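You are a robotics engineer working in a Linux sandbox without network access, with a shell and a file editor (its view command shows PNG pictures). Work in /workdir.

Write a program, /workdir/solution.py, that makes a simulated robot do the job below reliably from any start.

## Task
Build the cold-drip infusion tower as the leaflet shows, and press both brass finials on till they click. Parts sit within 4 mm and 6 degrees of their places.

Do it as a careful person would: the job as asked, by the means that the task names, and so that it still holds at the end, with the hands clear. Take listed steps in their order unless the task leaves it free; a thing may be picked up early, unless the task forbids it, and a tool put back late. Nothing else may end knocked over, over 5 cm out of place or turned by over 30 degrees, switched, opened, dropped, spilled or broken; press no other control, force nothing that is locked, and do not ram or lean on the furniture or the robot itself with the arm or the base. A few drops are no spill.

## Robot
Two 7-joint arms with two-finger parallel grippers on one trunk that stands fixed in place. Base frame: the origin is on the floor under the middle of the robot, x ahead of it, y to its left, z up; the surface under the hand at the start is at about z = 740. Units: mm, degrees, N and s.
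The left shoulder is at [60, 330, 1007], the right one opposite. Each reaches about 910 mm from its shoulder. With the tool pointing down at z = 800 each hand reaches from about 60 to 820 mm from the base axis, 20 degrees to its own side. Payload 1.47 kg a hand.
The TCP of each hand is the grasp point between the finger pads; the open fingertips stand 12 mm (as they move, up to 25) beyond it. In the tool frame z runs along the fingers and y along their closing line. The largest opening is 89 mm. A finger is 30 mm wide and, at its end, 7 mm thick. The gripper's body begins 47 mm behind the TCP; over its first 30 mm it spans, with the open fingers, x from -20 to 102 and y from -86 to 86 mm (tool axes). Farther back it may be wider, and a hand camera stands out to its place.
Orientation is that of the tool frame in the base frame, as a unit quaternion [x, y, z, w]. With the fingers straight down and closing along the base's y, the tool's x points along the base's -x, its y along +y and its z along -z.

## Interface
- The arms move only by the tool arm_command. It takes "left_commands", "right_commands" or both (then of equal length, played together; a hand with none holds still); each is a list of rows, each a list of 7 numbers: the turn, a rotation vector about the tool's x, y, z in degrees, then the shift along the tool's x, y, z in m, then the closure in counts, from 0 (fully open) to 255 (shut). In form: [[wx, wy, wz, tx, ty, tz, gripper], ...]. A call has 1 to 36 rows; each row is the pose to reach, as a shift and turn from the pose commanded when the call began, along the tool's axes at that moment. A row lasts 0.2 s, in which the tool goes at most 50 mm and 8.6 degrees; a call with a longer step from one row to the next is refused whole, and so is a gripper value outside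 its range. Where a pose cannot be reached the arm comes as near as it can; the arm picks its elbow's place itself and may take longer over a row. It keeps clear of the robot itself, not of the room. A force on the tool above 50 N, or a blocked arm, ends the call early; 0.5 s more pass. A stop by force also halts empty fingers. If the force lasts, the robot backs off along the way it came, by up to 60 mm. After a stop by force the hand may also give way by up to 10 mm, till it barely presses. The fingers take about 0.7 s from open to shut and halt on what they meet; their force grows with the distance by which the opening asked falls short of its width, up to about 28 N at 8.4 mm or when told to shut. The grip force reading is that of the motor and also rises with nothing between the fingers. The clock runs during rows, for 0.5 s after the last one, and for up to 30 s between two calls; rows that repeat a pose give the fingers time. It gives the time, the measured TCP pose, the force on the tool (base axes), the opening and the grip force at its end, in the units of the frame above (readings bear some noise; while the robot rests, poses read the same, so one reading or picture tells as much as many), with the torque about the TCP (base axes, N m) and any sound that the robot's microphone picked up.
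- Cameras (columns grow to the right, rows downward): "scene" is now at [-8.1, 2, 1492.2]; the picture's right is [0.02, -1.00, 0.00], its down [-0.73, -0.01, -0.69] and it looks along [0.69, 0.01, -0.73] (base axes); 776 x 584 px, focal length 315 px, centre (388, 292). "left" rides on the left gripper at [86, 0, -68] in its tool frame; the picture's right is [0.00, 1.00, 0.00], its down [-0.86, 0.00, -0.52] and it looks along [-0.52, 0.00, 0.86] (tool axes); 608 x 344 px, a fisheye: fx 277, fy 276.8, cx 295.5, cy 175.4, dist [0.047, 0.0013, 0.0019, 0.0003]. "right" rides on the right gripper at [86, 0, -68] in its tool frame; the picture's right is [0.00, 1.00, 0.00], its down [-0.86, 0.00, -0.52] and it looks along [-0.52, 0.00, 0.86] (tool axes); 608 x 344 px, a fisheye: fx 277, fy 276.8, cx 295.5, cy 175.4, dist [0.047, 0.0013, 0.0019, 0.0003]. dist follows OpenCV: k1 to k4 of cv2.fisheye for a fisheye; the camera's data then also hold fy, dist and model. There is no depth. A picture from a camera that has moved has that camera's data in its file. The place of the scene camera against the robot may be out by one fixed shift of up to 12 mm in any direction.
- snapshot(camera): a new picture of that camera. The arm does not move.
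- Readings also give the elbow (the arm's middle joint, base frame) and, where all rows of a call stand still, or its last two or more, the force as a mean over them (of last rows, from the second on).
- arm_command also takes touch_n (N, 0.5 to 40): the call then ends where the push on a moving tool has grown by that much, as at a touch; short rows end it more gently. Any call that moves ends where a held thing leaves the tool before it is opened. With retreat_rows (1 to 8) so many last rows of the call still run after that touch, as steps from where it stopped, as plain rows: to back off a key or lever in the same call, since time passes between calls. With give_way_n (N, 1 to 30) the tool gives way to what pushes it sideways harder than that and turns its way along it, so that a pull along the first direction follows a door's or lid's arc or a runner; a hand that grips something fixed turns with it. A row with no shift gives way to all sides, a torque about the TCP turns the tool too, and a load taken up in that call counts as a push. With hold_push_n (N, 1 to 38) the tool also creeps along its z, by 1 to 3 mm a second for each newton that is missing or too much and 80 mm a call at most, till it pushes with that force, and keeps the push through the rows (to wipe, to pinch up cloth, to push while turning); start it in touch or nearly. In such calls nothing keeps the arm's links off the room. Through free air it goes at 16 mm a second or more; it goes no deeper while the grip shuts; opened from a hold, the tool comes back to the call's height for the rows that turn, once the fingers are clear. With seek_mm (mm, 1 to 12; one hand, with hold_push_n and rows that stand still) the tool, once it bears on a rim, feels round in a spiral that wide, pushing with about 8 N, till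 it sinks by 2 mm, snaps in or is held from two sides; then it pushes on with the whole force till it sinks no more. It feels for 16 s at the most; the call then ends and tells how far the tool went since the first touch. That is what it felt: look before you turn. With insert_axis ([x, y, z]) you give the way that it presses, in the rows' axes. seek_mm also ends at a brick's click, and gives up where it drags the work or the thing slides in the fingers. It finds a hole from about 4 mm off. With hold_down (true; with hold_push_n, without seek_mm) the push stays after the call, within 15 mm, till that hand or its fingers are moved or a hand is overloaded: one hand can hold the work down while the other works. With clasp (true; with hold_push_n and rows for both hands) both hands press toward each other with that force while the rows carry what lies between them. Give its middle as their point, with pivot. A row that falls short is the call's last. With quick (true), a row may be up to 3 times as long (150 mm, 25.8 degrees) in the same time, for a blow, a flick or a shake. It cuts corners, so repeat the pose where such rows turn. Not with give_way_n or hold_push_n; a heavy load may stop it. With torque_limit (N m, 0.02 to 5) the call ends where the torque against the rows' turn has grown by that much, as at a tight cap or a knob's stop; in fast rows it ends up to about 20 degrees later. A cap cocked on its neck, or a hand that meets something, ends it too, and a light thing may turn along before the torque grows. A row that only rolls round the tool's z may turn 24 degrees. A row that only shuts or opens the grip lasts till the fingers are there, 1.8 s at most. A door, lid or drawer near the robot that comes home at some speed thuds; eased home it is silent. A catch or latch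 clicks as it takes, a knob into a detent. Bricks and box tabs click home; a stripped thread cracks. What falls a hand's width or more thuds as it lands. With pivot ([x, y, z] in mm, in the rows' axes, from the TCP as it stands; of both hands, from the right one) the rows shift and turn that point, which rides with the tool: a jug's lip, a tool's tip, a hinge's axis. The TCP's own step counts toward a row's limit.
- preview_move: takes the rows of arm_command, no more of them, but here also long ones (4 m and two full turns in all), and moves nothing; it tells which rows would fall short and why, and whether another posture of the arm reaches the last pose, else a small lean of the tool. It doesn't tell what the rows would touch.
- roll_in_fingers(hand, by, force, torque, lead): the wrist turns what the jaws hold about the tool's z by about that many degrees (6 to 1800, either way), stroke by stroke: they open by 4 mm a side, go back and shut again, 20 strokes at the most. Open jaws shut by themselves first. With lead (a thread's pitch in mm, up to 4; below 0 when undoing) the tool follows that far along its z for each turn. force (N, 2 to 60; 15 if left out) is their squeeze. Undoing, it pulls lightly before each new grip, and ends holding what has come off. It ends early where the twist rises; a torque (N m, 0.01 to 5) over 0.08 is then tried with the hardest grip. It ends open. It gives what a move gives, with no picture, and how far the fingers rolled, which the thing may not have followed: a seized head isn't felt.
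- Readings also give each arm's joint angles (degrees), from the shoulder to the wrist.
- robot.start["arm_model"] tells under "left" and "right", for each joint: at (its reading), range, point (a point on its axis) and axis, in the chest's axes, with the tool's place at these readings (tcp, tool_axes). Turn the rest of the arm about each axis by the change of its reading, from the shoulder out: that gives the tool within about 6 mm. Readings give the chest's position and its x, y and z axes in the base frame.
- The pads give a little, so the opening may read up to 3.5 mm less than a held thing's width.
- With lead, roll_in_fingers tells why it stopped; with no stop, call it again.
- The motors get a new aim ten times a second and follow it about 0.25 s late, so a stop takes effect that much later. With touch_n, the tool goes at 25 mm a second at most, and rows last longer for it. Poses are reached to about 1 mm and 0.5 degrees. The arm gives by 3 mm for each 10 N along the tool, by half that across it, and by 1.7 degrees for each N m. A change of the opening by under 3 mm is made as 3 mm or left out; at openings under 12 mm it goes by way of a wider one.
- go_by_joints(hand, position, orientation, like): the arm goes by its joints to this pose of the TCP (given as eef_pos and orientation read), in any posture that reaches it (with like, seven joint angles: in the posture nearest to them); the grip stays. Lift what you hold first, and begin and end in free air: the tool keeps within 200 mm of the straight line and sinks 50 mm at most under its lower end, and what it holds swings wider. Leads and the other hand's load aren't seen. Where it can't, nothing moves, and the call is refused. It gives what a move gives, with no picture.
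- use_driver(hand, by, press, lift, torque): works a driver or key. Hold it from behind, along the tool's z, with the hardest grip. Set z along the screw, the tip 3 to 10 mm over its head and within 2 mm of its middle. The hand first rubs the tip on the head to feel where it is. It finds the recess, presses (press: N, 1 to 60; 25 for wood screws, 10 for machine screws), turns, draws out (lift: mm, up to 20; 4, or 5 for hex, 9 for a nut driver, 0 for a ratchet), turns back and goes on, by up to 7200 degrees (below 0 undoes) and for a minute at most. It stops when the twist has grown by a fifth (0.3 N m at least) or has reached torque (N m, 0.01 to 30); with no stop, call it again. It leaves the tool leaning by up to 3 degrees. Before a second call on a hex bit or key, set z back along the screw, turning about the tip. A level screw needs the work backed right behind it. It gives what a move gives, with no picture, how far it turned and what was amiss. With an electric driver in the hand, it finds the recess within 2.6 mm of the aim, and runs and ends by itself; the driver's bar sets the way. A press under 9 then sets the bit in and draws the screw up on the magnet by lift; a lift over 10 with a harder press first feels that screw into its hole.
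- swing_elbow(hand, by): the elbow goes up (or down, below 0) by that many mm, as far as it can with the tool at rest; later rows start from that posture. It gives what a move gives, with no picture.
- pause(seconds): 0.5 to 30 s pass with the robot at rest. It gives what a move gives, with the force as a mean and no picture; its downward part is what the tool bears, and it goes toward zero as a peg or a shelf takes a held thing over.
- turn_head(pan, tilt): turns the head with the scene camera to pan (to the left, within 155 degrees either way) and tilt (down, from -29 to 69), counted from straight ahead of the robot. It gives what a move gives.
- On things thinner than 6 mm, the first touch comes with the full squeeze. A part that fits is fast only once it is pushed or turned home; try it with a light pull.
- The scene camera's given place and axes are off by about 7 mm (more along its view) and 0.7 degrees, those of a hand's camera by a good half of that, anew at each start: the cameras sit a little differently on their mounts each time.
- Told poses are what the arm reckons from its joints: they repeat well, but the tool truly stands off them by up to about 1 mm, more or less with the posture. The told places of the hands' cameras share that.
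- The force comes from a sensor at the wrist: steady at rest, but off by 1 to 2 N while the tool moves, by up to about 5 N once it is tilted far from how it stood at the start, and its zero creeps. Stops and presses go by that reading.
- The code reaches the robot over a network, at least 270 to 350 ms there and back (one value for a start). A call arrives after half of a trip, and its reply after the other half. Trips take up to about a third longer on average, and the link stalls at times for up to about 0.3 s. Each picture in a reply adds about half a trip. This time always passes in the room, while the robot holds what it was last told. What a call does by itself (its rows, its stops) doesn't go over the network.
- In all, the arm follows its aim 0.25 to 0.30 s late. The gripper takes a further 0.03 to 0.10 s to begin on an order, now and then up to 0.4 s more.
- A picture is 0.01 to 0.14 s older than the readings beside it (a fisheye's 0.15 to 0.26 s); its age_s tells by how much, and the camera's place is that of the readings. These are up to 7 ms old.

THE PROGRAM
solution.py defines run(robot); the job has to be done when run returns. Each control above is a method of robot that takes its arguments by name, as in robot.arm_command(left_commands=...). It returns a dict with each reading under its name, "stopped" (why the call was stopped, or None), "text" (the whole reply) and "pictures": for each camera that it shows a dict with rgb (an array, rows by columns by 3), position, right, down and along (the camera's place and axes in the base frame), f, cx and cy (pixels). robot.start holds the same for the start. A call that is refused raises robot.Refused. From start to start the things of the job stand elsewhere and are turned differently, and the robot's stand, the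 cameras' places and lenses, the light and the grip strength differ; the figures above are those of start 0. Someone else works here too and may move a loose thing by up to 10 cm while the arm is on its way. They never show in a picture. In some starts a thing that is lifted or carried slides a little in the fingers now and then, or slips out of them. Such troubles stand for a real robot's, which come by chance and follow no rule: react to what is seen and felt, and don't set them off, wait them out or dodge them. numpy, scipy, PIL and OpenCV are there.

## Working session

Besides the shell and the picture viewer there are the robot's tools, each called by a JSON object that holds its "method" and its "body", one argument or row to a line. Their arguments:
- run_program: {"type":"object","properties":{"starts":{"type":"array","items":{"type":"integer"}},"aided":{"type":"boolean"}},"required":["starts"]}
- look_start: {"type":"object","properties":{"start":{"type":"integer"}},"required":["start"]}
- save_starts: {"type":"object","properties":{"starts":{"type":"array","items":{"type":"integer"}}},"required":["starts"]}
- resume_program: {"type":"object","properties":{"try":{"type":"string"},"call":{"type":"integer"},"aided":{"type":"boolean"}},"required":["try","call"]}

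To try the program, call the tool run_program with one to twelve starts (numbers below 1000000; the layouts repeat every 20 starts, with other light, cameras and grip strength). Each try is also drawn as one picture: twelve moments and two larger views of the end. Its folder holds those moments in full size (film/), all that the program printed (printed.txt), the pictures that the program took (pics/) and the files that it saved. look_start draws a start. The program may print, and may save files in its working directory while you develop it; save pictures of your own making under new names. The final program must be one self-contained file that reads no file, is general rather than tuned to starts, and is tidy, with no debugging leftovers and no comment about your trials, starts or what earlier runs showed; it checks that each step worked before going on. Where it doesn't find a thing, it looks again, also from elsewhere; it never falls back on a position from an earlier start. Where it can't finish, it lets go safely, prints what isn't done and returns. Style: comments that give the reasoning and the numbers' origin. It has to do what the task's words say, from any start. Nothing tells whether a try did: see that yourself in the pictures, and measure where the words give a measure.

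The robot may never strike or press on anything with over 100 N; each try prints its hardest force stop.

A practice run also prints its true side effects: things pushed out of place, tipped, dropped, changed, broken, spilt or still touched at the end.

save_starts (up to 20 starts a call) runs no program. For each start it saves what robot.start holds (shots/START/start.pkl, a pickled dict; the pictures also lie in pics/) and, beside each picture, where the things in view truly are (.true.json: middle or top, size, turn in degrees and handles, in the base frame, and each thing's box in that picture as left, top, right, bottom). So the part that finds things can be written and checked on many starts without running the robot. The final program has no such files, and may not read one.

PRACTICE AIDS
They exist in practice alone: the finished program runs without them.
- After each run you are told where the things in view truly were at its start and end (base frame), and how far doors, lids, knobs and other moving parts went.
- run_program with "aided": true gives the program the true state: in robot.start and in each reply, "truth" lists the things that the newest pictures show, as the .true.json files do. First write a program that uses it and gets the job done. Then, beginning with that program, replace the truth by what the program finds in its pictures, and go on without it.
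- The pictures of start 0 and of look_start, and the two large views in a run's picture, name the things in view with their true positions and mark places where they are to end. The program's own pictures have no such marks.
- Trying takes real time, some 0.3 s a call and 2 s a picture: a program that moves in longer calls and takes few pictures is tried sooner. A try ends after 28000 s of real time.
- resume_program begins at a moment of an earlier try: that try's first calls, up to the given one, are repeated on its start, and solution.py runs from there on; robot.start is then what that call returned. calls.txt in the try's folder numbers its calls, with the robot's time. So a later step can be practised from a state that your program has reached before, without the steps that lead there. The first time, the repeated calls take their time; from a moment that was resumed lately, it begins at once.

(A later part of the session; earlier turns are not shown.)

```bash
cd /workdir && cat src/e_find.py src/f_plan.py
```

```text
# ------------------------------------------------------------------ finding things

# Which of the maps in `material_maps` shows each material.
CHANNEL = {"red": 0, "brass": 1, "valve": 1, "dark": 2, "black": 2, "glass": 3, "steel": 3}
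CELL = 4.0  # mm between the places tried
LAYER = 6.0  # mm between the heights sampled
# Where parts can be: all that the two hands reach in front of the robot.
AREA = np.array([[200.0, -640], [940, 600]])


def ramp(values, low, high):
    return np.clip((values - low) / (high - low), 0, 1)


def tints(rgb):
    """Logarithms of red over green and green over blue, which shade hardly changes."""
    return -np.diff(np.log(rgb + 6), axis=-1)


def learn_cast(views):
    """The table is grey and fills most of the work area, so its median tint is the cast."""
    grid = np.mgrid[420:740:10, -350:350:10, TABLE:TABLE + 1].reshape(3, -1).T
    colours = [view.sample(view.rgb, view.project(grid))[view.sees(grid, [])] for view in views]
    views[0].camera.cast = np.median(tints(np.vstack(colours)), axis=0)


def material_maps(view):
    """How much each pixel looks like red wood, brass, something dark, and glass or steel."""
    warm, yellow = np.moveaxis(tints(view.rgb) - view.camera.cast, -1, 0)
    grey = 1 - ramp(np.hypot(warm, yellow), 0.08, 0.2)
    light = np.log(view.rgb.mean(2) + 6)
    light -= np.median(light[(grey > 0.5) & (view.clear > 0)])
    dark = ramp(-light, 0.45, 1.1)
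    # Glass and steel are as grey as the table, but for their fine lines.
    lines = abs(cv2.GaussianBlur(light, (0, 0), 0.8) - cv2.GaussianBlur(light, (0, 0), 2.5))
    # Paper has such lines too, but is warmer; near coloured things the lines are theirs.
    plain = cv2.erode(grey * (1 - dark), np.ones((7, 7))) * ramp(-cv2.GaussianBlur(warm, (0, 0), 3), -0.035, -0.01)
    marks = cv2.GaussianBlur(ramp(lines, 0.008, 0.03) * plain, (0, 0), 1.5)
    return np.dstack([ramp(warm - 0.75 * yellow, 0.02, 0.1), ramp(yellow - warm, 0.03, 0.38), dark, marks]).astype(np.float32)


class Volume:
    """The materials that several pictures show, averaged at each point over an area.

    `taken` are points known to lie in other things.
    """

    def __init__(self, views, area=AREA, taken=np.empty((0, 3))):
        self.views, self.taken, self.layers = views, taken, {}
        self.maps = [material_maps(view) for view in views]
        self.grid = np.moveaxis(np.mgrid[area[0, 0]:area[1, 0]:CELL, area[0, 1]:area[1, 1]:CELL, 0:1], 0, -1)[:, :, 0]

    def layer(self, z):
        if z not in self.layers:
            points, total, count = self.grid + z * Z, 0, 0.02
            for view, maps in zip(self.views, self.maps):
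                pixels = view.project(points)
                # Nearer pictures show more, and count for more.
                weight = view.sample(view.clear, pixels) * (400 / norm(points - view.eye)) ** 2
                total, count = total + view.sample(maps, pixels) * weight[..., None], count + weight
            self.layers[z] = (total / count[..., None]).astype(np.float32)
        return self.layers[z]

    def match(self, shape, pose):
        """For each place: how much more of its materials lies within the shape than round it."""
        reach = CELL * np.ceil(shape.size / CELL + 5)
        cells = np.moveaxis(np.mgrid[-reach:reach + 1:CELL, -reach:reach + 1:CELL, 0:1], 0, -1)[:, :, 0]
        heights = np.arange(TABLE + LAYER / 2, apply(pose, shape.skin)[:, 2].max(), LAYER)
        local = apply(inverse(pose), cells + heights[:, None, None, None] * Z)
        scores = []
        faint = ("glass", "valve") if pose[2, 2] > 0.9 else ("glass",)  # a standing reservoir shades its valve
        pieces = [piece for piece in shape.pieces if piece.material not in faint] or shape.pieces
        for channel in {CHANNEL[piece.material] for piece in pieces}:
            depth = np.max([p.depth(local) for p in pieces if CHANNEL[p.material] == channel], axis=0)
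            # Lines spread beyond the body that draws them.
            within = ramp(depth + (7 if channel == CHANNEL["glass"] else 0), -2, 1)
            if shape.racked and pose[2, 2] > 0.99 and pose[2, 3] == TABLE + shape.racked:
                within[heights < TABLE + 36] = 0  # hidden in its holder
            near, far = (ndimage.maximum_filter(within, (1, size, size)) for size in (3, 7))
            kernels = within / within.sum() - (far - near) / (far - near).sum()
            scores.append(sum(cv2.filter2D(self.layer(z)[..., channel], -1, kernel, borderType=cv2.BORDER_CONSTANT)
                              for z, kernel in zip(heights, kernels) if kernel.any()))
        return np.prod(np.maximum(scores, 0), axis=0) ** (1 / len(scores))

    def clearness(self, thing):
        """1, or less where the thing's glass should be but the pictures show wood or black."""
        glass = thing.skin[thing.shape.materials == "glass"]
        if not len(glass):
            return 1.0
        murk = [view.sample(maps, view.project(glass))[view.sees(glass, [])][:, [0, 2]].max(1)
                for view, maps in zip(self.views, self.maps)]
        return (1 - np.concatenate([*murk, [0]]).mean()) ** 2

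    def candidates(self, shape, others, count, astray):
        """The best matches clear of other things, as (score, thing); some share a place."""
        peaks = []
        for pose in shape.resting_poses(astray):
            score = self.match(shape, pose)
            tops = np.argwhere((score == ndimage.maximum_filter(score, 7)) & (score > 0.05))
            tops = sorted(map(tuple, tops), key=lambda cell: -score[cell])[:count]
            peaks += [(score[cell], Thing(shape, shift(self.grid[cell]) @ pose, astray)) for cell in tops]
        chosen = []
        # Most things stand as they were laid out, so the many ways to lie must not crowd those out.
        for upright, quota in ((True, count // 2), (False, count)):
            for score, thing in sorted(peaks, key=lambda peak: -peak[0]):
                if len(chosen) == quota:
                    break
                rivals = [other for _, other in chosen if norm(thing.centre - other.centre) < 30]
                fresh = all(angle(thing.pose[:3, 2], other.pose[:3, 2]) > 19 for other in rivals)
                if fresh and len(rivals) < max(4, count // 3) and (thing.lean < 20 or not upright):
                    if not any(map(thing.overlaps, others)) and np.sum(thing.depth(self.taken) > 0) < 10:
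                        chosen.append((score, thing))
        return chosen


def resting_spread(thing):
    """How a thing at rest may be off from a rough pose: turns about x, y, z and shifts."""
    if thing.astray:
        return [8, 8, 10, 8, 8, 6]
    if thing.shape.flat:
        return [0, 0, 8, 8, 8, 0]
    return [0.3, 0.3, 0, 8, 8, 0] if thing.lean < 20 else [1, 1, 15, 8, 8, 0.3]


# How many matches to try, and whether in odd poses. Each round is for when the ones before have failed.
ROUNDS = [(16, False), (64, False), (24, True)]


def search(shape, volume, others, count, astray):
    """Things of this shape that the pictures may show, as (belief, thing), best first."""
    found = []
    for colour, thing in volume.candidates(shape, others, count, astray):
        views = [view for view in volume.views if view.sees(thing.skin[::20], []).mean() > 0.5]
        views = sorted(views, key=lambda view: norm(view.eye - thing.centre))[:6]
        if views:
            # The ends of a long flat part may be far out, since colour tells its heading poorly.
            for reach in (10, 4) if shape.flat else (4,):
                edges = fit(thing, views, resting_spread(thing), others, reach=reach)
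            thing.note = (colour, edges)  # dev
            # A finial is mostly found lying, and all else standing.
            likelihood = 0.65 if astray else 1 if (thing.lean > 20) == (shape is FINIAL) else 0.8
            found.append((np.sqrt(colour) * edges * volume.clearness(thing) * likelihood, thing))
    return sorted(found, key=lambda pair: -pair[0])


CHANCE = 0.2  # the share of its edges that a part may seem to show where it is not


def end_on(thing, view):
    """Whether a glass is seen from its open end. It then shows only what its wall bends towards the eye."""
    return thing.shape.glassy and angle(view.eye - thing.centre, thing.pose[:3, 2]) < 12


def plain(thing, view=None):
    """The share of its edges that a part shows at the least from close by; glass shows fewer."""
    return CHANCE if view and end_on(thing, view) else 0.33 if thing.shape.glassy else 0.45


def locate(part, view, others, clutter):
    """Measures a loose part from close by, and looks round for it if it is not there.

    Returns the share of its edges that were found.
    """
    def measured(thing):
        return fit(thing, [view], resting_spread(thing), others, reach=6), thing

    share, best = measured(Thing(part.shape, part.pose, part.astray))
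    # Things get moved by up to 100 mm. Clutter close to the part may be the part itself, wrongly posed.
    volume = Volume([view], part.centre[:2] + [[-150], [150]], clutter[norm(clutter - part.centre) > 90])
    for count, astray in ROUNDS:
        for _, rival in search(part.shape, volume, others, count // 2, astray):
            # Where the part shows plainly, only a better pose at that same place can replace it.
            if share < plain(part) or rival.overlaps(best):
                # It must win clearly, and the more so in an odd pose, which is freer to fit.
                value = measured(rival)[0] * min(volume.clearness(rival) / 0.8, 1) - (0.15 if astray else 0.08)
                if value > max(share, 0.8 * plain(part)):
                    share, best = value, rival
        if share > plain(part) + 0.1:
            break
    share, best = measured(best)
    part.pose, part.astray = best.pose, best.astray
    return share


def find_slide(part, view, pads, pulled, play, bumped):
    """Measures a held part, which can slide along the pads by `play` and swing between them.

    `pads` is the tool's frame, moved to where the part was gripped. One picture tells little
    along its sight, so only the ways that a part can go are tried: down, or along `pulled`,
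    which in the tool's frame was down when it was lifted; once `bumped`, up and round too.
    """
    spread = np.array([0.5, 1.5, 1 if part.shape.flat else 0.3, 0.6, 0.5, 0.6])
    down = unit(-pads[2, :3] * [1, 0, 1])
    slides = [far * down for far in np.arange(-8 * bumped, play, 2)]
    slides += [far * pulled for far in np.arange(2, play, 2) if angle(pulled, down) > 20]
    rivals = [(Thing(part.shape, pads @ shift(slide) @ turn(swing * Y) @ inverse(pads) @ part.pose), slide, swing)
              for swing in (range(-24, 25, 6) if bumped else [0]) for slide in slides]
    if end_on(part, view):
        rivals = []
    share = fit(part, [view], spread, frame=pads, reach=3)
    # Mostly it has not moved, so a rival has to win by more than the count's own scatter.
    best = view.evidence(part, 1) + 0.8 * np.sqrt(len(view.model_edges(part, [])[0]))
    for rival, slide, swing in sorted(rivals, key=lambda rival: -view.evidence(rival[0], 2))[:4]:
        value = fit(rival, [view], spread * [1, 1 + bumped, 1, 1.5, 1, 1.5], frame=pads @ shift(slide), reach=3)
        evidence = view.evidence(rival, 1) - 0.2 * (norm(slide) + abs(swing) / 3)
        if evidence > best:
            best, share, part.pose = evidence, value, rival.pose
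    return share


def stereo(a, b):
    """Points on whatever stands on the table, from two pictures taken side by side."""
    across = unit(b.eye - a.eye)
    ahead = unit(a.pose[:3, 2] - across * (a.pose[:3, 2] @ across))
    # Both are redrawn so that a point shows in the same row: columns are angles along the baseline.
    step, disparities = 1 / a.picture["f"], 112
    pitch, sweep = np.mgrid[-1.1:1.1:step, -1.12 - disparities * step:1.12:step]
    rays = (np.sin(sweep)[..., None] * across + np.cos(sweep)[..., None]
            * (np.cos(pitch)[..., None] * ahead + np.sin(pitch)[..., None] * np.cross(ahead, across)))
    images, clear = [], []
    for view in (a, b):
        pixels = view.project(view.eye + rays)
        images.append(view.sample(np.log(view.rgb + 20), pixels))
        clear.append(view.sample(view.clear, pixels) > 0)
    matcher = cv2.StereoSGBM_create(0, disparities, 5, 600, 2400, 1, 63, 20, 40, 1)
    disparity = matcher.compute(*(np.clip((image - 3) * 97, 0, 255).astype(np.uint8) for image in images)) / 16
    # Only sharp edges across the baseline are trusted: bare surfaces and shadows mislead.
    slopes = [[norm(cv2.Sobel(image, cv2.CV_32F, *way, scale=1 / 8)) for way in ((1, 0), (0, 1))] for image in images]
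    sharp = [in_row > np.maximum(0.07, 0.4 * in_column) for in_row, in_column in slopes]
    rows, columns = np.nonzero(clear[0] & sharp[0] & (disparity > 15))
    shifts = disparity[rows, columns]
    good = (clear[1] & sharp[1])[rows, (columns - shifts).round().astype(int)]
    ranges = norm(b.eye - a.eye) * np.cos(sweep[rows, columns] - shifts * step) / np.sin(shifts * step)
    points = (a.eye + rays[rows, columns] * ranges[:, None])[good]
    return points[(points[:, 2] > TABLE + 14) & (points[:, 2] < TABLE + 290) & (points[:, 0] > AREA[0, 0] + 40)]


def find_clutter(pairs, views, things):
    """Points that fill all else on the table, from its top down: holders, leaflets, bottles."""
    points = np.vstack([stereo(a, b) for a, b in pairs])
    points = points[thin_out(points, 3)]
    # The parts have shapes of their own, and must not leave a ghost when they are taken.
    points = points[np.all([thing.depth(points) < -14 for thing in things], axis=0)]
    # A mismatch hangs in the air: from other sides, bare table shows in its place.
    seen, busy = 0, 0
    for view in views:
        contrast = cv2.morphologyEx(np.log(view.rgb + 20), cv2.MORPH_GRADIENT, np.ones((5, 5))).max(2)
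        visible = view.sees(points, [])
        seen, busy = seen + visible, busy + visible * (view.sample(contrast, view.project(points)) > 0.15)
    points = points[(busy >= 0.85 * seen) & (seen > 2)]
    for radius, least in ((15, 6), (40, 20)):
        points = points[cKDTree(points).query_ball_point(points, radius, return_length=True) >= least]
    columns = points[:, None] - np.outer(range(0, 290, 8), Z)
    # Nothing stands on a part, so a point that hangs over one is a mismatch too.
    columns = columns[np.all([thing.depth(columns.reshape(-1, 3)).reshape(columns.shape[:2]).max(1) < 0
                              for thing in things], axis=0)]
    columns = columns[columns[..., 2] > TABLE]
    return columns[thin_out(columns, 8)]


def find_wall(views):
    """The y at which the grey table meets the wall on its left; far off if it doesn't."""
    strip = np.moveaxis(np.mgrid[480:800:10, 380:900:2, TABLE:TABLE + 1], 0, -1)[:, :, 0]
    colour = [np.where(view.sample(view.clear, view.project(strip)) > 0,
                       np.sum(tints(view.sample(view.rgb, view.project(strip))) - view.camera.cast, -1), np.nan)
              for view in views]
    colour = np.ma.median(np.ma.masked_invalid(np.vstack(colour)), axis=0).filled(1)
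    return strip[0, np.flatnonzero(ndimage.median_filter(colour, 15) < 0.1).max(initial=0), 1]


# ------------------------------------------------------------------ planning

ROOMY = 25.0  # clearance that a move through free air should have, and beyond which none is measured
BACK_OFF = 60.0  # how far behind a grasp, along the fingers, the hand stops to look
# The robot's mast and the two columns under its shoulders, as the hand cameras show them.
TRUNK = np.vstack([ring(radius, z, 15)[0] + [x, y, 0]
                   for x, y, radius, top in ((-85, 0, 35, 1560), (60, 330, 80, 1090), (60, -330, 80, 1090))
                   for z in np.arange(TABLE, top, 15)])
# A resting arm is folded back over its own column, out of the other's way.
REST = np.array([-22.0, -56, 10, 112, 0, 122, 0])


class Room:
    """All that one arm must keep clear of."""

    def __init__(self, arm, other, posture, points, wall):
        self.arm, self.wall, self.tree = arm, wall, cKDTree(np.vstack([points, TRUNK]))
        self.other = self.bulk(other, posture)

    @staticmethod
    def bulk(arm, joints):
        """Centres and radii of the spheres of an arm's links, with a few for its whole hand and its shoulder."""
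        centres, radii = arm.link_spheres(joints)
        tool, pivots, _ = arm.forward(joints)
        hand = apply(tool, np.array([[0, 0, -20.0], [40, 0, -90], [0, 0, -170]]))
        return np.concatenate([centres, hand, pivots[:, 1:2]], 1), np.append(radii, [70, 85, 60, 120])

    def gaps(self, centres, radii):
        """The least gap between each set of spheres and the things, or the wall."""
        gaps = np.minimum(self.wall - centres[..., 1] - radii, ROOMY)
        for group in (radii < 12, radii >= 12):
            if group.any():
                far = self.tree.query(centres[:, group], distance_upper_bound=radii[group].max() + ROOMY)[0]
                gaps[:, group] = np.minimum(gaps[:, group], far - radii[group])
        return gaps.min(1)

    def hand_gaps(self, poses, spheres):
        """Clearance at each tool pose. Only fingers may come close to the table."""
        centres, radii = apply(poses, spheres[:, :3]), spheres[:, 3]
        return np.minimum(self.gaps(centres, radii), (centres[..., 2] - radii - TABLE)[:, radii >= 12].min(1))

    def arm_gaps(self, joints):
        """Clearance of the links at each posture. The robot wants 30 mm more between its arms."""
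        centres, radii = self.bulk(self.arm, joints)
        apart = norm(centres[:, :, None] - self.other[0]) - radii[:, None] - self.other[1] - 30
        centres, radii = self.arm.link_spheres(joints)
        return np.min([self.gaps(centres, radii), apart.min((1, 2)), (centres[..., 2] - radii - TABLE).min(1)], axis=0)

    def stops(self, start, goal):
        """Postures that may serve as stops on the way between two."""
        arm, stops = self.arm, []
        # Each end and the middle, raised and drawn in towards the shoulder.
        moves = [(40, 0), (90, 0), (160, 0), (30, 70), (110, 90), (220, 60), (320, 80), (60, 160), (190, 170)]
        for joints in (start, (start + goal) / 2, goal):
            pose = arm.forward(joints)[0][0]
            inward = unit((arm.pivots[0] - pose[:3, 3]) * [1, 1, 0])
            stops += list(arm.solve(np.array([shift(up * Z + back * inward) @ pose for up, back in moves]), joints)[0])
        # The arm folded back or held high, where the wrist can turn freely.
        wrists = [start[4:], goal[4:], [0, 70, start[6]], [0, 70, goal[6]]]
        return np.array(stops + [[j1, j2, goal[2], j4, *wrist] for j1 in (start[0], goal[0])
                                 for j2, j4 in ((-40, 120), (-15, 80)) for wrist in wrists])

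    def route(self, goal, spheres):
        """Postures that lead to the goal posture, with these spheres riding on the tool."""
        arm = self.arm

        def gaps(joints):
            tools = arm.forward(joints)[0]
            above = (apply(tools, spheres[:, :3])[..., 2] - spheres[:, 3]).min(1) - TABLE
            return np.min([self.hand_gaps(tools, spheres), self.arm_gaps(joints), above], axis=0), tools[:, :3, 3]

        def shortfall(a, b):
            found, points = gaps(np.linspace(a, b, int(abs(a - b).max() / 1.5) + 3))
            # The ends may be tight, but the way has to open out from them.
            away = norm(points[:, None] - end_points)
            wanted = np.minimum(end_gaps + away, np.maximum(end_gaps, 0) + 0.2 * away).min(1) - 2
            return max(np.max(np.minimum(wanted, ROOMY - 5) - found), 0)

        end_gaps, end_points = gaps(np.array([arm.joints, goal]))
        stops = self.stops(arm.joints, goal)
        stops = np.vstack([arm.joints, goal, stops[gaps(stops)[0] > min(*end_gaps, 10)]])
        # A leg costs its largest turn, and 30 for the stop. It is checked only once the
        # cheapest way uses it; each millimetre of clearance that it lacks then costs 60 more.
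        costs, lacks = abs(stops[:, None] - stops).max(2) + 30, {}
        while True:
            onward, way = dijkstra(costs, indices=1, return_predecessors=True)[1], [0]
            while way[-1] != 1:
                way.append(onward[way[-1]])
            fresh = [leg for leg in itertools.pairwise(way) if leg not in lacks]
            if not fresh:
                break
            for a, b in fresh:
                lacks[a, b] = lacks[b, a] = shortfall(stops[a], stops[b])
                costs[a, b] = costs[b, a] = costs[a, b] + 60 * lacks[a, b]
        print("    route", arm.name, len(way) - 1, "short", [round(float(lacks[leg]), 1) for leg in itertools.pairwise(way)], "ends", end_gaps, "tried", len(lacks) // 2) if len(lacks) > 12 else 0  # dev
        if max(lacks[leg] for leg in itertools.pairwise(way)) > 10:
            raise Trouble(f"the {arm.name} arm has no clear way")
        return stops[way[1:]]


class Hold:
    """How a kind of part is held.

    The pads close on `width` at `height` above its foot, `depth` from the fingertips,
    and the fingers stay above `ledge`, where it is wider or sits in something. They
    open by `slack` to let it go.
    """

    def __init__(self, width, height, depth, ledge=-np.inf, slack=9.0):
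        self.width, self.height, self.depth, self.ledge = width, height, depth, ledge
        self.approach, self.release = min(width + 20, 89), min(width + slack, 89)

    def shallowness(self, grasp):
        """How much too near to the pads' edges the part is gripped; a slide would lose it."""
        x, _, z = apply(inverse(grasp), self.height * Z)[0]
        return round(max(self.depth - (fingertip(self.width) - z), abs(x) - 5, 0), 1)

    def grasp(self, pose, yaw, tilt):
        """The tool's pose in the part's own frame, for a part that rests at `pose`."""
        tip, grasps = fingertip(self.width), []
        corners = np.array([[15, 0, tip], [-15, 0, tip]])
        # Leaning fingers reach lowest with one corner, so they may do better off their middle.
        for aside in (0, 4, -4, 8, -8):
            grasp = tool_pose(self.height * Z, yaw, tilt) @ shift([aside, 0, self.depth - tip])
            grasp = shift(max(self.ledge - apply(grasp, corners)[:, 2].min(), 0) * Z) @ grasp
            grasps.append(shift(max(TABLE + 1.5 - apply(pose @ grasp, corners)[:, 2].min(), 0) * pose[2, :3]) @ grasp)
        return min(grasps, key=self.shallowness)


# The filter is let go in the chamber's 48 mm mouth, where fingers opened any wider would wedge.
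HOLDS = {
    FLASK: Hold(56, 24, 12, 10), LONG_POST: Hold(22, 131, 18, 30), SHORT_POST: Hold(22, 62, 18, 20),
    SHELF: Hold(76, 6, 4, 2.5), CHAMBER: Hold(52, 88, 10, 78), FILTER: Hold(14, 83.5, 6, 77.5, slack=4.5),
    FINIAL: Hold(23, 21.8, 10, 3), RESERVOIR: Hold(51, 72, 14, 55), LID: Hold(19, 23, 9, 14)}
# The usual place to hold is on the table once a part has been turned over.
OVERTURNED = {FLASK: Hold(56, 20, 12), CHAMBER: Hold(52, 40, 14), RESERVOIR: Hold(61, 50, 14), LID: Hold(55, 9.5, 8, 7.5)}


def hold_for(thing):
    return {**HOLDS, **(OVERTURNED if thing.lean > 125 else {})}[thing.shape]


def grasp_angles(thing):
    """The (yaw, tilt) pairs, in the part's own frame, that are worth trying."""
    if thing.shape.flat:
        # Across the ring, no farther round than keeps the fingers off the shelf's arms.
        return [(end + yaw, tilt) for end in (0, 180) for yaw in (0, 15, -15, 30, -30) for tilt in (0, 15, 30, -15, -30)]
    if thing.lean < 20:
        angles = itertools.product(range(0, 360, 15), (0, 10, 20, 30, 42, -15, -30))
    elif thing.lean > 160:
        angles = itertools.product(range(0, 360, 15), (180, 165, 150, 135, 120, -165, -150, -135, -120))
    else:
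        # A part that lies is taken with the jaws closing level and the hand leaning 60 degrees at most.
        down = np.degrees(np.arctan2(-thing.pose[2, 1], -thing.pose[2, 0]))
        angles = [(down + 90 - 90 * side, side * tilt) for side in (1, -1) for tilt in range(0, 181, 5)
                  if abs(tilt - thing.lean) < 61]
    # The camera looks at the pads 46 degrees off the fingers; along that line a finial's ball hides its socket.
    return [(yaw, tilt) for yaw, tilt in angles if thing.shape is not FINIAL or abs(tilt - 46) > 21]


def strain(joints):
    """A cost for postures near the planning bounds, where corrections have little play."""
    margin = np.delete(np.minimum(joints - Arm.LOW, Arm.HIGH - joints), 2, axis=-1)
    return np.sum(np.maximum(20 - margin, 0) + 12 * np.maximum(6 - margin, 0), axis=-1)


def rate_moves(room, chains, width):
    """First postures and costs for chains of tool poses that are joined by straight moves.

    The cost is infinite for a chain that is out of reach or would touch something.
    """
    arm, spheres = room.arm, hand_spheres(width)
    joints, fine = arm.solve(chains[:, 0])
    postures, gaps = [joints], np.full(len(chains), ROOMY)
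    for before, after in itertools.pairwise(np.swapaxes(chains, 0, 1)):
        joints = postures[-1].copy()
        if fine.any():
            joints[fine], reached = arm.solve(after[fine], joints[fine])
            fine[fine] = reached & (abs(joints - postures[-1])[fine].max(1) < 35)
        for share in (0, 0.25, 0.5, 0.75, 1) if fine.any() else ():
            gaps[fine] = np.minimum(gaps[fine], room.hand_gaps(before[fine] + share * (after - before)[fine], spheres))
        postures.append(joints)
    for joints in postures if fine.any() else ():
        gaps[fine] = np.minimum(gaps[fine], room.arm_gaps(joints[fine]) - 5)
    cost = strain(np.array(postures)).max(0) + 300 / np.maximum(gaps, 2) + 200 * np.maximum(2 - gaps, 0)
    cost += 0.1 * abs(postures[0][:, [4, 6]]).sum(1)
    cost += sum(80 * (abs(postures[0] - doubt).max(1) < 20) for doubt in arm.doubts)
    return postures[0], np.where(fine & (gaps > 0), cost, np.inf)
```

```bash
cd /workdir && cat src/g_scene.py src/z_dev.py
```

```text
# ------------------------------------------------------------------ the tower and the table

class Seat:
    """Where one part belongs: on these seats' parts, `along` from their middle.

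    `height` is that of its foot above the table, and `entry` the height at which
    it first meets the tower on its way down.
    """

    snug = True

    def __init__(self, shape, height=0.0, entry=0.0, on=(), along=0.0):
        self.shape, self.height, self.depth, self.on, self.along = shape, height, entry - height, on, along
        self.part, self.filled = None, False  # what is in it, and whether anything ever was
        self.checked = False  # whether that has been seen to sit well
        self.unclicked, self.presses = False, 0  # for a finial

    @property
    def pose(self):
        """It goes where the tops of the parts under it truly are: the posts have some play."""
        tops = np.array([seat.part.top for seat in self.on])
        line = tops[0] - tops[1] if len(tops) == 2 else self.on[0].part.pose[:3, 0]
        return (shift([*tops[:, :2].mean(0), TABLE + self.height])
                @ turn(np.degrees(np.arctan2(line[1], line[0])) * Z) @ shift(self.along * X))

    @property
    def pending(self):
        """Whether it needs work. Three hard presses without a click are not bettered by a fourth."""
        return not self.part or self.unclicked and self.presses < 3


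class Spot:
    """A place off the tower to set a part down: the bare table, or a holder at most 20 mm deep."""

    depth, on, along = 20.0, (), 0.0

    def __init__(self, shape, pose):
        self.shape, self.pose = shape, pose
        self.snug = apply(pose, shape.skin)[:, 2].min() > TABLE + 8


def leaflet():
    """The leaflet's eleven steps. A finial rests 2 mm above the shelf until it is pressed."""
    ends = (POST_PITCH, -POST_PITCH)
    base = Seat(BASE)
    flask = Seat(FLASK, 17, 26, [base])
    long_posts = [Seat(LONG_POST, 10, 26, [base], end) for end in ends]
    lower = Seat(SHELF, 148, 175, long_posts)
    chamber = Seat(CHAMBER, 88, 160, [lower])
    strainer = Seat(FILTER, 106, 184, [chamber])
    short_posts = [Seat(SHORT_POST, 160, 175, [lower], end) for end in ends]
    upper = Seat(SHELF, 232, 255, short_posts)
    finials = [Seat(FINIAL, 246, 255, [upper], end) for end in ends]
    reservoir = Seat(RESERVOIR, 196.7, 244, [upper])
    lid = Seat(LID, 279, 286, [reservoir])
    return [base, flask, *long_posts, lower, chamber, strainer, *short_posts, upper, *finials, reservoir, lid]


class Scene:
    """What is believed to be where: the tower, the loose parts, and all else."""

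    def __init__(self):
        self.seats, self.loose = leaflet(), []
        self.clutter, self.wall = np.empty((0, 3)), np.inf
        self.outline = None  # round the parts as they were laid out; within it there is surely table
        self.phantoms = []  # matches from afar that proved false from close by

    @property
    def base(self):
        return self.seats[0].part

    def tower(self):
        return [seat.part for seat in self.seats if seat.part]

    def empty_seats(self):
        return [seat for seat in self.seats if not seat.part]

    def things(self, *but):
        return [thing for thing in self.tower() + self.loose if thing.pose is not None and thing not in but]

    def points(self, *but):
        return np.vstack([self.clutter, *(thing.skin for thing in self.things(*but))])

    def foreseen(self, shape):
        """The scene as it will be when the turn of this kind of part has come."""
        future = copy.copy(self)
        future.seats = leaflet()
        future.seats[0].part = self.base
        for seat in itertools.takewhile(lambda seat: seat.shape is not shape, future.seats[1:]):
            seat.part = Thing(seat.shape, seat.pose)
        future.loose = [part for part in self.loose if any(seat.shape is part.shape for seat in future.empty_seats())]
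        return future

    def spots(self, part, poses=None):
        """Ways to set a part down at the roomiest places on the table: a list for each place."""
        poses = poses or part.shape.resting_poses()[bool(part.shape.racked)::3]
        places = np.mgrid[340:720:20, -360:380:20].reshape(2, -1).T
        room = cKDTree(self.points(part)[:, :2]).query(places)[0] - part.shape.size
        inside = [cv2.pointPolygonTest(self.outline, place.tolist(), True) for place in places]
        room = np.minimum(room, np.add(inside, 50))
        while room.max() > 20:
            place = places[room.argmax()]
            room[norm(places - place) < 80] = 0
            yield [Spot(part.shape, shift([*place, 0]) @ pose) for pose in poses]

    def move_tower(self, pose):
        """Puts the base at this pose; all that stands on it goes along."""
        move = pose @ inverse(self.base.pose)
        for thing in self.tower():
            thing.pose = move @ thing.pose

    def find_base(self, sweeps):
        """Finds the base. The first time, when it is bare, it serves to calibrate each camera."""
        views = sum(sweeps, [])
        for _, base in Volume(views).candidates(BASE, [], 5, astray=False):
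            shares = []
            for own in sweeps:
                if not self.base:
                    own[0].camera.correction = np.eye(4)
                for reach in (10, 4):
                    share = fit(base, own, [0, 0, 8, 10, 10, 0], reach=reach, calibrate=not self.base)
                shares.append(share)
            print("  base", shares, dev_err(base))  # dev
            if min(shares) > (0.3 if self.base else 0.5):
                break
        else:
            raise Trouble("the tower's base is not to be seen")
        if self.base:
            # Its two ends are alike, so the nearer heading is kept.
            self.move_tower(base.pose @ turn(180 * Z * (base.pose[:3, 0] @ self.base.pose[:3, 0] < 0)))
            self.follow_base(views)
        else:
            self.seats[0].part = base

    def follow_base(self, views):
        """The base is not fixed to the table, and may be nudged."""
        base = Thing(BASE, self.base.pose)
        share = fit(base, views, [0, 0, 1, 1.5, 1.5, 0], self.things(self.base), reach=3)
        print("   base", round(share, 2), dev_err(base))  # dev
        if share > 0.5:
            self.move_tower(base.pose)

    def measure_seat(self, seat, view):
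        """Measures the parts that carry a seat."""
        self.follow_base([view])
        for under in seat.on:
            part = Thing(under.shape, under.part.pose)
            if len(view.model_edges(part, self.things(under.part))[0]) < (70 if part.shape.flat else 20):
                continue  # so few edges would let it drift
            spread = [0, 0, 0.5, 1.5, 1.5, 0] if part.shape.flat else [0.5, 0.5, 0, 1, 1, 0]
            share = fit(part, [view], spread, self.things(under.part), frame=shift(part.pose[:3, 3]), reach=4)
            print("   on", part.shape.name, round(share, 2), dev_err(part))  # dev
            if share < CHANCE:
                raise Trouble(f"the {part.shape.name} does not show where it stood")
            # Seen through a held glass it shows poorly; then the earlier measure is the better one.
            if share > 0.8 * plain(part):
                under.part.pose = part.pose

    def check_vessels(self, view):
        """Makes sure that nothing has left the inside of the tower, as long as that is open from above."""
        gone = []
        for seat in self.seats if any(seat.shape is SHELF for seat in self.empty_seats()) else ():
            if seat.part and seat.shape in (FLASK, CHAMBER, FILTER):
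                part, others = Thing(seat.shape, seat.part.pose), self.things(seat.part)
                shown = len(view.model_edges(part, others)[0]) > 60  # fewer edges tell nothing
                print("   vessel", part.shape.name, round(fit(Thing(seat.shape, seat.part.pose), [view], np.ones(6), others, reach=3), 2)) if shown else 0  # dev
                if shown and fit(part, [view], np.ones(6), others, reach=3) < CHANCE + 0.05:
                    seat.checked = False
                    gone.append(part.shape.name)
        if gone:
            raise Trouble(f"the {gone[0]} is no longer in its place")

    def sits(self, seat, views):
        """Whether the pictures show the seat's part within the task's 4 mm and 6 degrees of it."""
        part = Thing(seat.shape, seat.pose)
        share = fit(part, views, [2, 2, 2, 1.5, 1.5, 1.5], self.things(seat.part), reach=4)
        print("   set", seat.shape.name, round(share, 2), np.concatenate(difference(seat.pose, part.pose)), dev_err(part))  # dev
        if seat.shape is CHAMBER and share < 0.32:
            return False  # the empty ring alone shows over a quarter of its edges
        if seat.checked:
            # It only has to be there still. Should the tower have come to lean, what it carries has gone along.
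            if share > plain(part):
                seat.part.pose = part.pose
            return share > 0.6 * plain(part)
        seat.part.pose = seat.pose
        off = (part.centre - seat.part.centre) * [1, 1, 0.6]  # from above, heights are measured worse
        return share > (0.35 if len(views) == 1 else 0.8 * plain(part)) and norm(off) < 4 and part.lean < 6

    def check_tower(self, views):
        """Finds which of the parts that were put on the tower are there."""
        shown = set()
        for seat, following in zip(self.seats[1:], [*self.seats[2:], None]):
            if seat.filled:
                seat.part = seat.part or Thing(seat.shape, seat.pose)
                # Once built in, the flask and the filter show little from afar; `check_vessels` watches them.
                if seat.shape in (FLASK, FILTER) and following.filled and seat.checked or self.sits(seat, views):
                    shown.add(seat)
        for seat in reversed(self.seats[1:]):
            seat.checked = seat in shown
            if seat.checked:
                shown.update(seat.on)  # what carries it must be there too
            else:
                seat.part = None

    def weighed(self, belief, thing):
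        """A belief, halved for each time that the match proved false, and far from where parts were laid out."""
        ghosts = sum(thing.shape is ghost.shape and thing.overlaps(ghost) for ghost in self.phantoms)
        outside = 0 if self.outline is None else -cv2.pointPolygonTest(self.outline, thing.centre[:2].tolist(), True)
        return belief / 2 ** (ghosts + ramp(outside, 80, 160))

    def perched(self, seat, views):
        """Ways in which a part may be caught askew on its seat, as (belief, thing)."""
        poses = [seat.pose @ shift(up * Z + seat.shape.centre) @ turn(yaw * Z) @ turn(tilt * Y) @ turn(-yaw * Z)
                 for up in (5, seat.depth / 2, seat.depth) for tilt in (8, 22) for yaw in range(0, 360, 60)]
        things = [Thing(seat.shape, pose @ shift(-seat.shape.centre), astray=True) for pose in poses]
        views = sorted(views, key=lambda view: norm(view.eye - things[0].centre))[:6]
        return [(fit(thing, views, resting_spread(thing), self.things(), reach=4) ** 2, thing) for thing in things]

    def find_parts(self, views):
        """Finds a loose part for each empty seat. The plainest come first, and rule out false matches."""
        volume, self.loose = Volume(views), []
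        for shape in (SHELF, LONG_POST, SHORT_POST, LID, FINIAL, FILTER, CHAMBER, RESERVOIR, FLASK):
            seats = [seat for seat in self.empty_seats() if seat.shape is shape]
            found = [pair for seat in seats if seat.filled and all(under.part for under in seat.on)
                     for pair in self.perched(seat, views)]
            good, searches = 0.15 if shape.glassy else 0.27, list(ROUNDS)  # what the real parts score at the least
            for _ in seats:
                found = [pair for pair in found if not any(map(pair[1].overlaps, self.loose))]
                while searches and max((belief for belief, _ in found), default=0) < good:
                    found += [(self.weighed(*pair), pair[1]) for pair in search(shape, volume, self.things(), *searches.pop(0))]
                belief, thing = max(found, key=lambda pair: pair[0], default=(0, None))
                print("  survey", shape.name, [round(float(b), 2) for b in sorted([b for b, _ in found])[::-1][:3]], searches, thing and dev_err(thing))  # dev
                if belief > good / 2:
                    self.loose.append(thing)

    def update(self, sweeps):
        """Brings all up to date from each hand's sweep of pictures over the table."""
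        views = sum(sweeps, [])
        self.loose = []
        self.find_base(sweeps)
        self.check_tower(views)
        self.find_parts(views)
        if self.outline is None:
            self.outline = cv2.convexHull(np.float32([thing.centre[:2] for thing in self.things()]))
        pairs = [(a, b) for sweep in sweeps for a, b in itertools.pairwise(sweep) if norm(a.eye - b.eye) < 90]
        self.clutter = find_clutter(pairs, views, self.things())
        self.wall = find_wall([view for view in views if view.eye[1] > 200]) - 4


# ---- development harness (not part of the final file)
import pickle as _pk, traceback as _tb, time as _tm
class _Log:
    def __init__(s, robot):
        s._r = robot; s.start = robot.start; s.Refused = robot.Refused; s.calls = []; s.truth = {}
    def __getattr__(s, name):
        def call(**kw):
            try:
                out = getattr(s._r, name)(**kw)
            except s._r.Refused as e:
                s.calls.append((name, kw, 'REFUSED ' + str(e))); print('  [refused]', name, e); raise
            o = dict(out); o['pictures'] = {c: {k: v for k, v in p.items() if k != 'rgb'} for c, p in out.get('pictures', {}).items()}
            s.calls.append((name, kw, o)); _DEV['n'] = len(s.calls)
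            for t in out.get('truth') or []: _DEV['truth'].append(dict(t, n=len(s.calls)))
            return out
        return call
_DEV = {'n': 0, 'truth': []}
_print = print; _out = open('dev.txt', 'w', buffering=1)
def print(*a, **k):
    _print(*a, **k, file=_out)
    if str(a[0]).startswith(('Trouble', 'Not done', 'The tower', 'Traceback', 'calls')): _print(*a, **k)
_NAMES = {'base': 'tower base', 'finial': 'brass finial'}
def dev_err(th):
    """estimate minus truth (newest picture that shows such a thing near)"""
    if th.pose is None: return 'LOST'
    c = [t for t in _DEV['truth'] if t['name'] == _NAMES.get(th.shape.name, th.shape.name)]
    if not c: return ''
    near = [t for t in c if norm(th.centre - t['centre']) < 30]
    t = max(near, key=lambda t: t['n']) if near else min(c, key=lambda t: norm(th.centre - t['centre']))
    s = f"err{(th.centre - t['centre']).round(1)} lean {th.lean:.1f}/{t['tilt']}"
    if th.shape.flat: s += f" dyaw {(np.degrees(np.arctan2(th.pose[1, 0], th.pose[0, 0])) - t['yaw'] + 90) % 180 - 90:.1f}"
    return s + ('' if t['n'] >= _DEV['n'] - 1 else ' (old)')
def dev_text(arm):
    return [l for l in arm.reading['text'].split('\n') if not l.startswith(('left_', 'right_', 'chest', 'head', 'clock', 'stops so', 'left joints', 'right joints')) and 'changed by as much' not in l]
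def dev_tip(b, arm, seat):
    return ''
import os as _os
class _P(_pk.Pickler):
    def persistent_id(s, o):
        if isinstance(o, _Log): return 'robot'
        if isinstance(o, (Shape, type)):
            for k, v in globals().items():
                if v is o and (isinstance(o, Shape) or o.__module__ == Shape.__module__): return k
class _U(_pk.Unpickler):
    def persistent_load(s, k): return s.robot if k == 'robot' else globals()[k]
def dev_checkpoint(b, sure):
    keep = [a.reading for a in b.arms]
    for a in b.arms: a.reading = None
    _P(open(f'ck_{_DEV["n"] + _DEV.get("base", 0):04d}.pkl', 'wb')).dump((b, sure))
    for a, r in zip(b.arms, keep): a.reading = r
_run = run
def run(robot):
    np.set_printoptions(precision=1, suppress=True, linewidth=200)
    log = _Log(robot); t = _tm.process_time()
    try:
        if robot.start['clock'] > 1:
            f = open('/workdir/resume.txt').read().strip(); u = _U(open(f, 'rb')); u.robot = log; b, sure = u.load()
            _DEV['base'] = int(f[-8:-4])
            for a in b.arms: a.reading = robot.start
            if sure:
                real = b.survey
                def once(): del b.survey
                b.survey = once; ck = dev_checkpoint
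                globals()['dev_checkpoint'] = lambda b, s: ck(b, s) if 'survey' not in b.__dict__ else 0
            if 'experiment' in globals(): experiment(b)
            else: b.build(); b.finish()
        else:
            _run(log)
    except Exception:
        print(_tb.format_exc())
    finally:
        st = {k: v for k, v in robot.start.items() if k != 'pictures'}
        _pk.dump((st, log.calls), open('log.pkl', 'wb'))
        print('calls', len(log.calls), 'cpu', round(_tm.process_time() - t))
```

```bash
cd /workdir && sed -n 1,260p src/h_job.py
```

```text
# ------------------------------------------------------------------ the job

# Costs of plans: an easy one has a deep grip and room to spare; beyond the tight
# one the fingers would pass within a millimetre or two of something.
EASY, TIGHT = 200, 300
MOST_TROUBLES = 12
MOST_TROUBLES = 6  # dev


def survey_poses(side):
    """Tool poses that look over the table from above all that stands on it.

    The first two and the last three are 80 mm apart, for stereo. They face many ways,
    which is what shows how the camera sits.
    """
    return [tool_pose([400, 70 * side, 1090], -170 * side, -12), tool_pose([400, -10 * side, 1090], -170 * side, -12),
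            tool_pose([560, 60 * side, 1080], -90 * side, 10), tool_pose([520, 120 * side, 1080], 50 * side),
            *(tool_pose([x, y * side, 1070], 0, 30) for x, y in ((560, 220), (560, 300), (480, 300)))]


def pick_chain(tool):
    """Tool poses to look from, to grasp at, and to lift to: out of any holder."""
    return [tool @ shift(-BACK_OFF * Z), tool, shift(45 * Z) @ tool]


def place_chain(seat, spin, grip):
    """Tool poses to look from, to enter from, to let go at, and to draw back to."""
    tool = seat.pose @ turn(spin * Z) @ inverse(grip)
    over = shift((seat.depth + 5) * Z) @ tool
    # From a little way back the part does not hide its seat from the camera.
    return [shift(18 * Z + 30 * unit(np.cross(tool[:3, 1], Z))) @ over, over, tool, tool @ shift(-BACK_OFF * Z)]


def plan_place(room, seat, hold, grip):
    """The best cost, spin about the part's own axis, and first posture for a part held like this."""
    spins = (0, 180) if seat.shape.flat else range(0, 360, 15)
    chains = np.array([place_chain(seat, spin, grip) for spin in spins])
    postures, costs = rate_moves(room, chains, hold.release)
    # A level hand that reaches across the tower has its middle behind the camera.
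    costs += 1.5 * np.maximum(chains[:, 0, :3, 2] @ seat.pose[:3, 0] * seat.along - 20, 0)
    return costs.min(), spins[costs.argmin()], postures[costs.argmin()]


Plan = namedtuple("Plan", "cost arm part angles posture goal")


def plan_pick(room, goal, part):
    """The best plan for this room's arm to bring a part to a seat or a spot."""
    hold, angles = hold_for(part), grasp_angles(part)
    grasps = np.array([hold.grasp(part.pose, *pair) for pair in angles])
    postures, costs = rate_moves(room, np.array([pick_chain(part.pose @ grasp) for grasp in grasps]), hold.approach)
    spheres = hand_spheres(hold.approach)
    costs[(part.shape.depth(apply(grasps, spheres[:, :3])) + spheres[:, 3]).max(1) > 0] = np.inf
    placing = {}
    for k in np.flatnonzero(np.isfinite(costs)):
        yaw, tilt = angles[k]
        key = (yaw if part.shape.flat else 0, tilt)
        if key not in placing:
            # With the camera far under the hand, it sees the seat too flatly and comes near the tower.
            blind = tilt < -45 and isinstance(goal, Seat)
            placing[key] = np.inf if blind else plan_place(room, goal, hold, inverse(grasps[k]))[0]
        # Upright hands grip and see best.
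        lean = sum(angle((pose @ grasps[k])[:3, 2], -Z) for pose in (part.pose, goal.pose)) + (20 if tilt < 0 else 0)
        shallow = hold.shallowness(grasps[k])
        costs[k] += placing[key] + 0.4 * lean + 20 * shallow
        costs[k] += 300 * (not part.shape.flat) * max(3.5 - hold.depth + shallow, 0)  # a round thing is squeezed out
        costs[k] += 50 * (part.shape.glassy and abs(tilt - 46) < 12)  # it would be seen from its open end
    return Plan(costs.min(), room.arm, part, angles[costs.argmin()], postures[costs.argmin()], goal)


class Builder:
    # Where to try next when a part will not go in, in mm along and across the camera's
    # sight. The chamfers catch about 2 mm, and the pictures tell least along the sight.
    NUDGES = [(0, 0), (0, 0), (2, 0), (-2, 0), (0, 2), (0, -2), (3.5, 0), (-3.5, 0)]

    def __init__(self, robot):
        self.robot, self.scene = robot, Scene()
        self.arms = [Arm(robot, name) for name in SIDE]
        self.cameras = {name: Camera() for name in SIDE}
        self.surveys = 0
        self.origin = None  # the spot from which the held part was taken
        self.foreseen = []  # the finials whose later way has been thought through

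    # ---- looking and moving

    def other(self, arm):
        return self.arms[arm is self.arms[0]]

    def room(self, arm):
        other = self.other(arm)
        return Room(arm, other, other.joints, self.scene.points(arm.load), self.scene.wall)

    def planned_room(self, arm, scene, part):
        """The room for handling a part, once the other arm rests."""
        other = self.other(arm)
        return Room(arm, other, REST, scene.points(part), scene.wall)

    def look(self, arm):
        if arm.load:
            arm.load.pose = arm.pose @ arm.grip
        picture = self.robot.snapshot(camera=arm.name)["pictures"][arm.name]
        return View(picture, self.cameras[arm.name], arm.pose, arm.width)

    def travel(self, arm, joints, pose=None):
        """Goes through free air to a posture, with whatever the hand holds."""
        spheres = hand_spheres(arm.width)
        if arm.load:
            load = apply(arm.grip, arm.load.shape.skin[thin_out(arm.load.shape.skin, 10)])
            spheres = np.vstack([spheres, np.column_stack([load, np.full(len(load), 2)])])
        arm.doubts.append(joints)
        *stops, _ = self.room(arm).route(joints, spheres)
        for stop in stops:
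            arm.swing(stop)
        arm.swing(joints, pose)
        arm.doubts.pop()

    def rest(self, arm):
        if abs(arm.joints - REST).max() > 5:
            self.travel(arm, REST)

    def sweep(self, arm):
        """Pictures of the table from this hand; each new survey takes them from other places."""
        top = self.scene.points()[:, 2].max(initial=0) if self.scene.base else 0
        aside = 45 * turn(137 * self.surveys * Z)[:3, 0] * (self.surveys > 0)
        views = []
        self.rest(self.other(arm))
        for pose in survey_poses(SIDE[arm.name]):
            pose = shift(aside + np.clip(top - 1010, 0, 40) * Z) @ pose
            posture, reached = arm.solve(pose[None])
            if reached[0] and self.room(arm).arm_gaps(posture)[0] > 5:
                self.travel(arm, posture[0], pose)
                views.append(self.look(arm))
        learn_cast(views)
        return views

    def survey(self):
        for arm in self.arms:
            if arm.closure:
                self.rest(arm)
                arm.set_width(89)
        sweeps = [self.sweep(arm) for arm in self.arms]
        self.surveys += 1
        self.scene.update(sweeps)

    # ---- taking a part

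    def best_plan(self, scene, goal, parts):
        plans = [plan_pick(self.planned_room(arm, scene, part), goal, part) for part in parts for arm in self.arms]
        return min(plans, key=lambda plan: plan.cost)

    def detour(self, scene, direct):
        """A plan that sets the part down where its way in this scene is easier; else the direct one."""
        part, best = direct.part, (direct.cost, direct)
        before = part.pose
        for spots in itertools.islice(self.scene.spots(part), 8):
            for spot in spots:
                part.pose = spot.pose
                onward = self.best_plan(scene, direct.goal, [part]).cost
                part.pose = before
                if onward < best[0] - 20:
                    # The harder of the two ways counts, and a little more for there being two.
                    plan = self.best_plan(self.scene, spot, [part])
                    best = min(best, (max(onward, plan.cost) + 20, plan), key=lambda pair: pair[0])
            if best[0] < EASY:
                break
        print("SPOT", direct.cost, best[0], best[1].goal.pose[:3, 2:].T)  # dev
        return best[1]

    def make_way(self, direct):
        """A plan that takes away a loose part which hems in the wanted one; else the direct plan."""
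        wanted = direct.part.centre
        near = [part for part in self.scene.loose if part.pose is not None and 0 < norm(part.centre - wanted) < 130]
        for part in sorted(near, key=lambda part: norm(part.centre - wanted)):
            standing = shift(part.centre * [-1, -1, 0]) @ part.pose
            for spot, in itertools.islice(self.scene.spots(part, [standing]), 6):
                if not spot.snug and norm(spot.pose[:3, 3] - wanted) > 160:
                    plan = self.best_plan(self.scene, spot, [part])
                    if plan.cost < TIGHT:
                        return plan
        return direct

    def plan_ahead(self):
        """A plan to move a finial that the tower would shut in, if there is one."""
        future = self.scene.foreseen(FINIAL)
        for part in future.loose:
            if part.shape is FINIAL and len(self.foreseen) < 2 and part not in self.foreseen:
                self.foreseen.append(part)
                plan = self.best_plan(future, future.empty_seats()[0], [part])
                plan = self.detour(future, plan) if plan.cost > EASY else plan
                if isinstance(plan.goal, Spot):
                    return plan
        return None

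    def plan(self, seat):
        parts = [part for part in self.scene.loose if part.shape is seat.shape and part.pose is not None]
        if not parts:
            raise Trouble(f"no {seat.shape.name} is to be seen")
        plan = self.best_plan(self.scene, seat, parts)
        if plan.cost > TIGHT:
            plan = self.detour(self.scene, plan)
        if plan.cost > TIGHT:
            plan = self.make_way(plan)
        if not np.isfinite(plan.cost):
            self.scene.phantoms.append(Thing(seat.shape, plan.part.pose))
            raise Trouble(f"no grasp brings the {seat.shape.name} to its place")
        return plan

    def pick(self, plan):
        """Picks up the plan's part; False if it lies elsewhere than was thought, so that a new plan is needed."""
        _, arm, part, angles, posture, _ = plan
        print("PICK", part.shape.name, arm.name, np.round(plan.cost), np.round(angles), posture.round(), "call", _DEV["n"])  # dev
        hold, before = hold_for(part), Thing(part.shape, part.pose)
        tool = part.pose @ hold.grasp(part.pose, *angles)
        self.rest(self.other(arm))
        arm.set_width(hold.approach)
        self.travel(arm, posture, pick_chain(tool)[0])
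        view = self.look(arm)
        share = locate(part, view, self.scene.things(part), self.scene.clutter)
        print("   look", round(share, 2), "moved", part.centre - before.centre, part.astray, dev_err(part))  # dev
        if share < 0.8 * plain(part, view):
            self.scene.phantoms.append(before)
            raise Trouble(f"the {part.shape.name} is not where it was seen")
        self.scene.clutter = self.scene.clutter[part.depth(self.scene.clutter) < -6]  # its own edges, if it was wrongly posed
        spin, move = difference(tool, part.pose @ hold.grasp(part.pose, *angles))
        return norm(move) < 6 and norm(spin) < 10 and self.grasp(arm, part, angles)

    def grasp(self, arm, part, angles):
        """Goes in from where the hand has looked, and lifts the part; False if it has been moved."""
        hold, start = hold_for(part), arm.pose
        arm.doubts.append(arm.joints)
        touched = arm.line(part.pose @ hold.grasp(part.pose, *angles), step=5, touch_n=5)
        seen, view = Thing(part.shape, part.pose), self.look(arm)
        spread = np.minimum(resting_spread(part), [2, 2, 2, 1.5, 1.5, 1.5])
        share = fit(seen, [view], spread, self.scene.things(part), reach=6)
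        print("   near", round(share, 2), "moved", seen.centre - part.centre, dev_err(seen), touched)  # dev
        if touched or share < 0.7 * plain(part, view):
            arm.line(start)
            if touched:
                raise Trouble(f"something is in the way of the {part.shape.name}")
            return False
        part.pose = seen.pose
        tool = part.pose @ hold.grasp(part.pose, *angles)
        if norm(tool[:3, 3] - arm.pose[:3, 3]) > 2:
            arm.line(tool, step=2, touch_n=5)
        arm.set_width(0)
        print("   grip", arm.width, np.concatenate(difference(tool, arm.pose)))  # dev
        if abs(arm.width - hold.width) > 4:
            arm.set_width(hold.approach)
            arm.line(start)
            raise Trouble(f"the fingers did not close on the {part.shape.name}")
        arm.doubts.pop()
        # The jaws centre the part between them and square it to their pads.
        grip = inverse(arm.pose) @ part.pose
        pivot = apply(grip, hold.height * Z)[0]
        square = turn(np.degrees(np.cross(grip[:3, 2], grip[:3, 2] * [1, 0, 1])))
        arm.load, arm.hold, arm.pulled, arm.bumped = part, hold, unit(-arm.pose[2, :3] * [1, 0, 1]), False
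        arm.grip = shift(pivot * [1, 0, 1]) @ square @ shift(-pivot) @ grip
        self.origin = None if part.astray else Spot(part.shape, part.pose)
```

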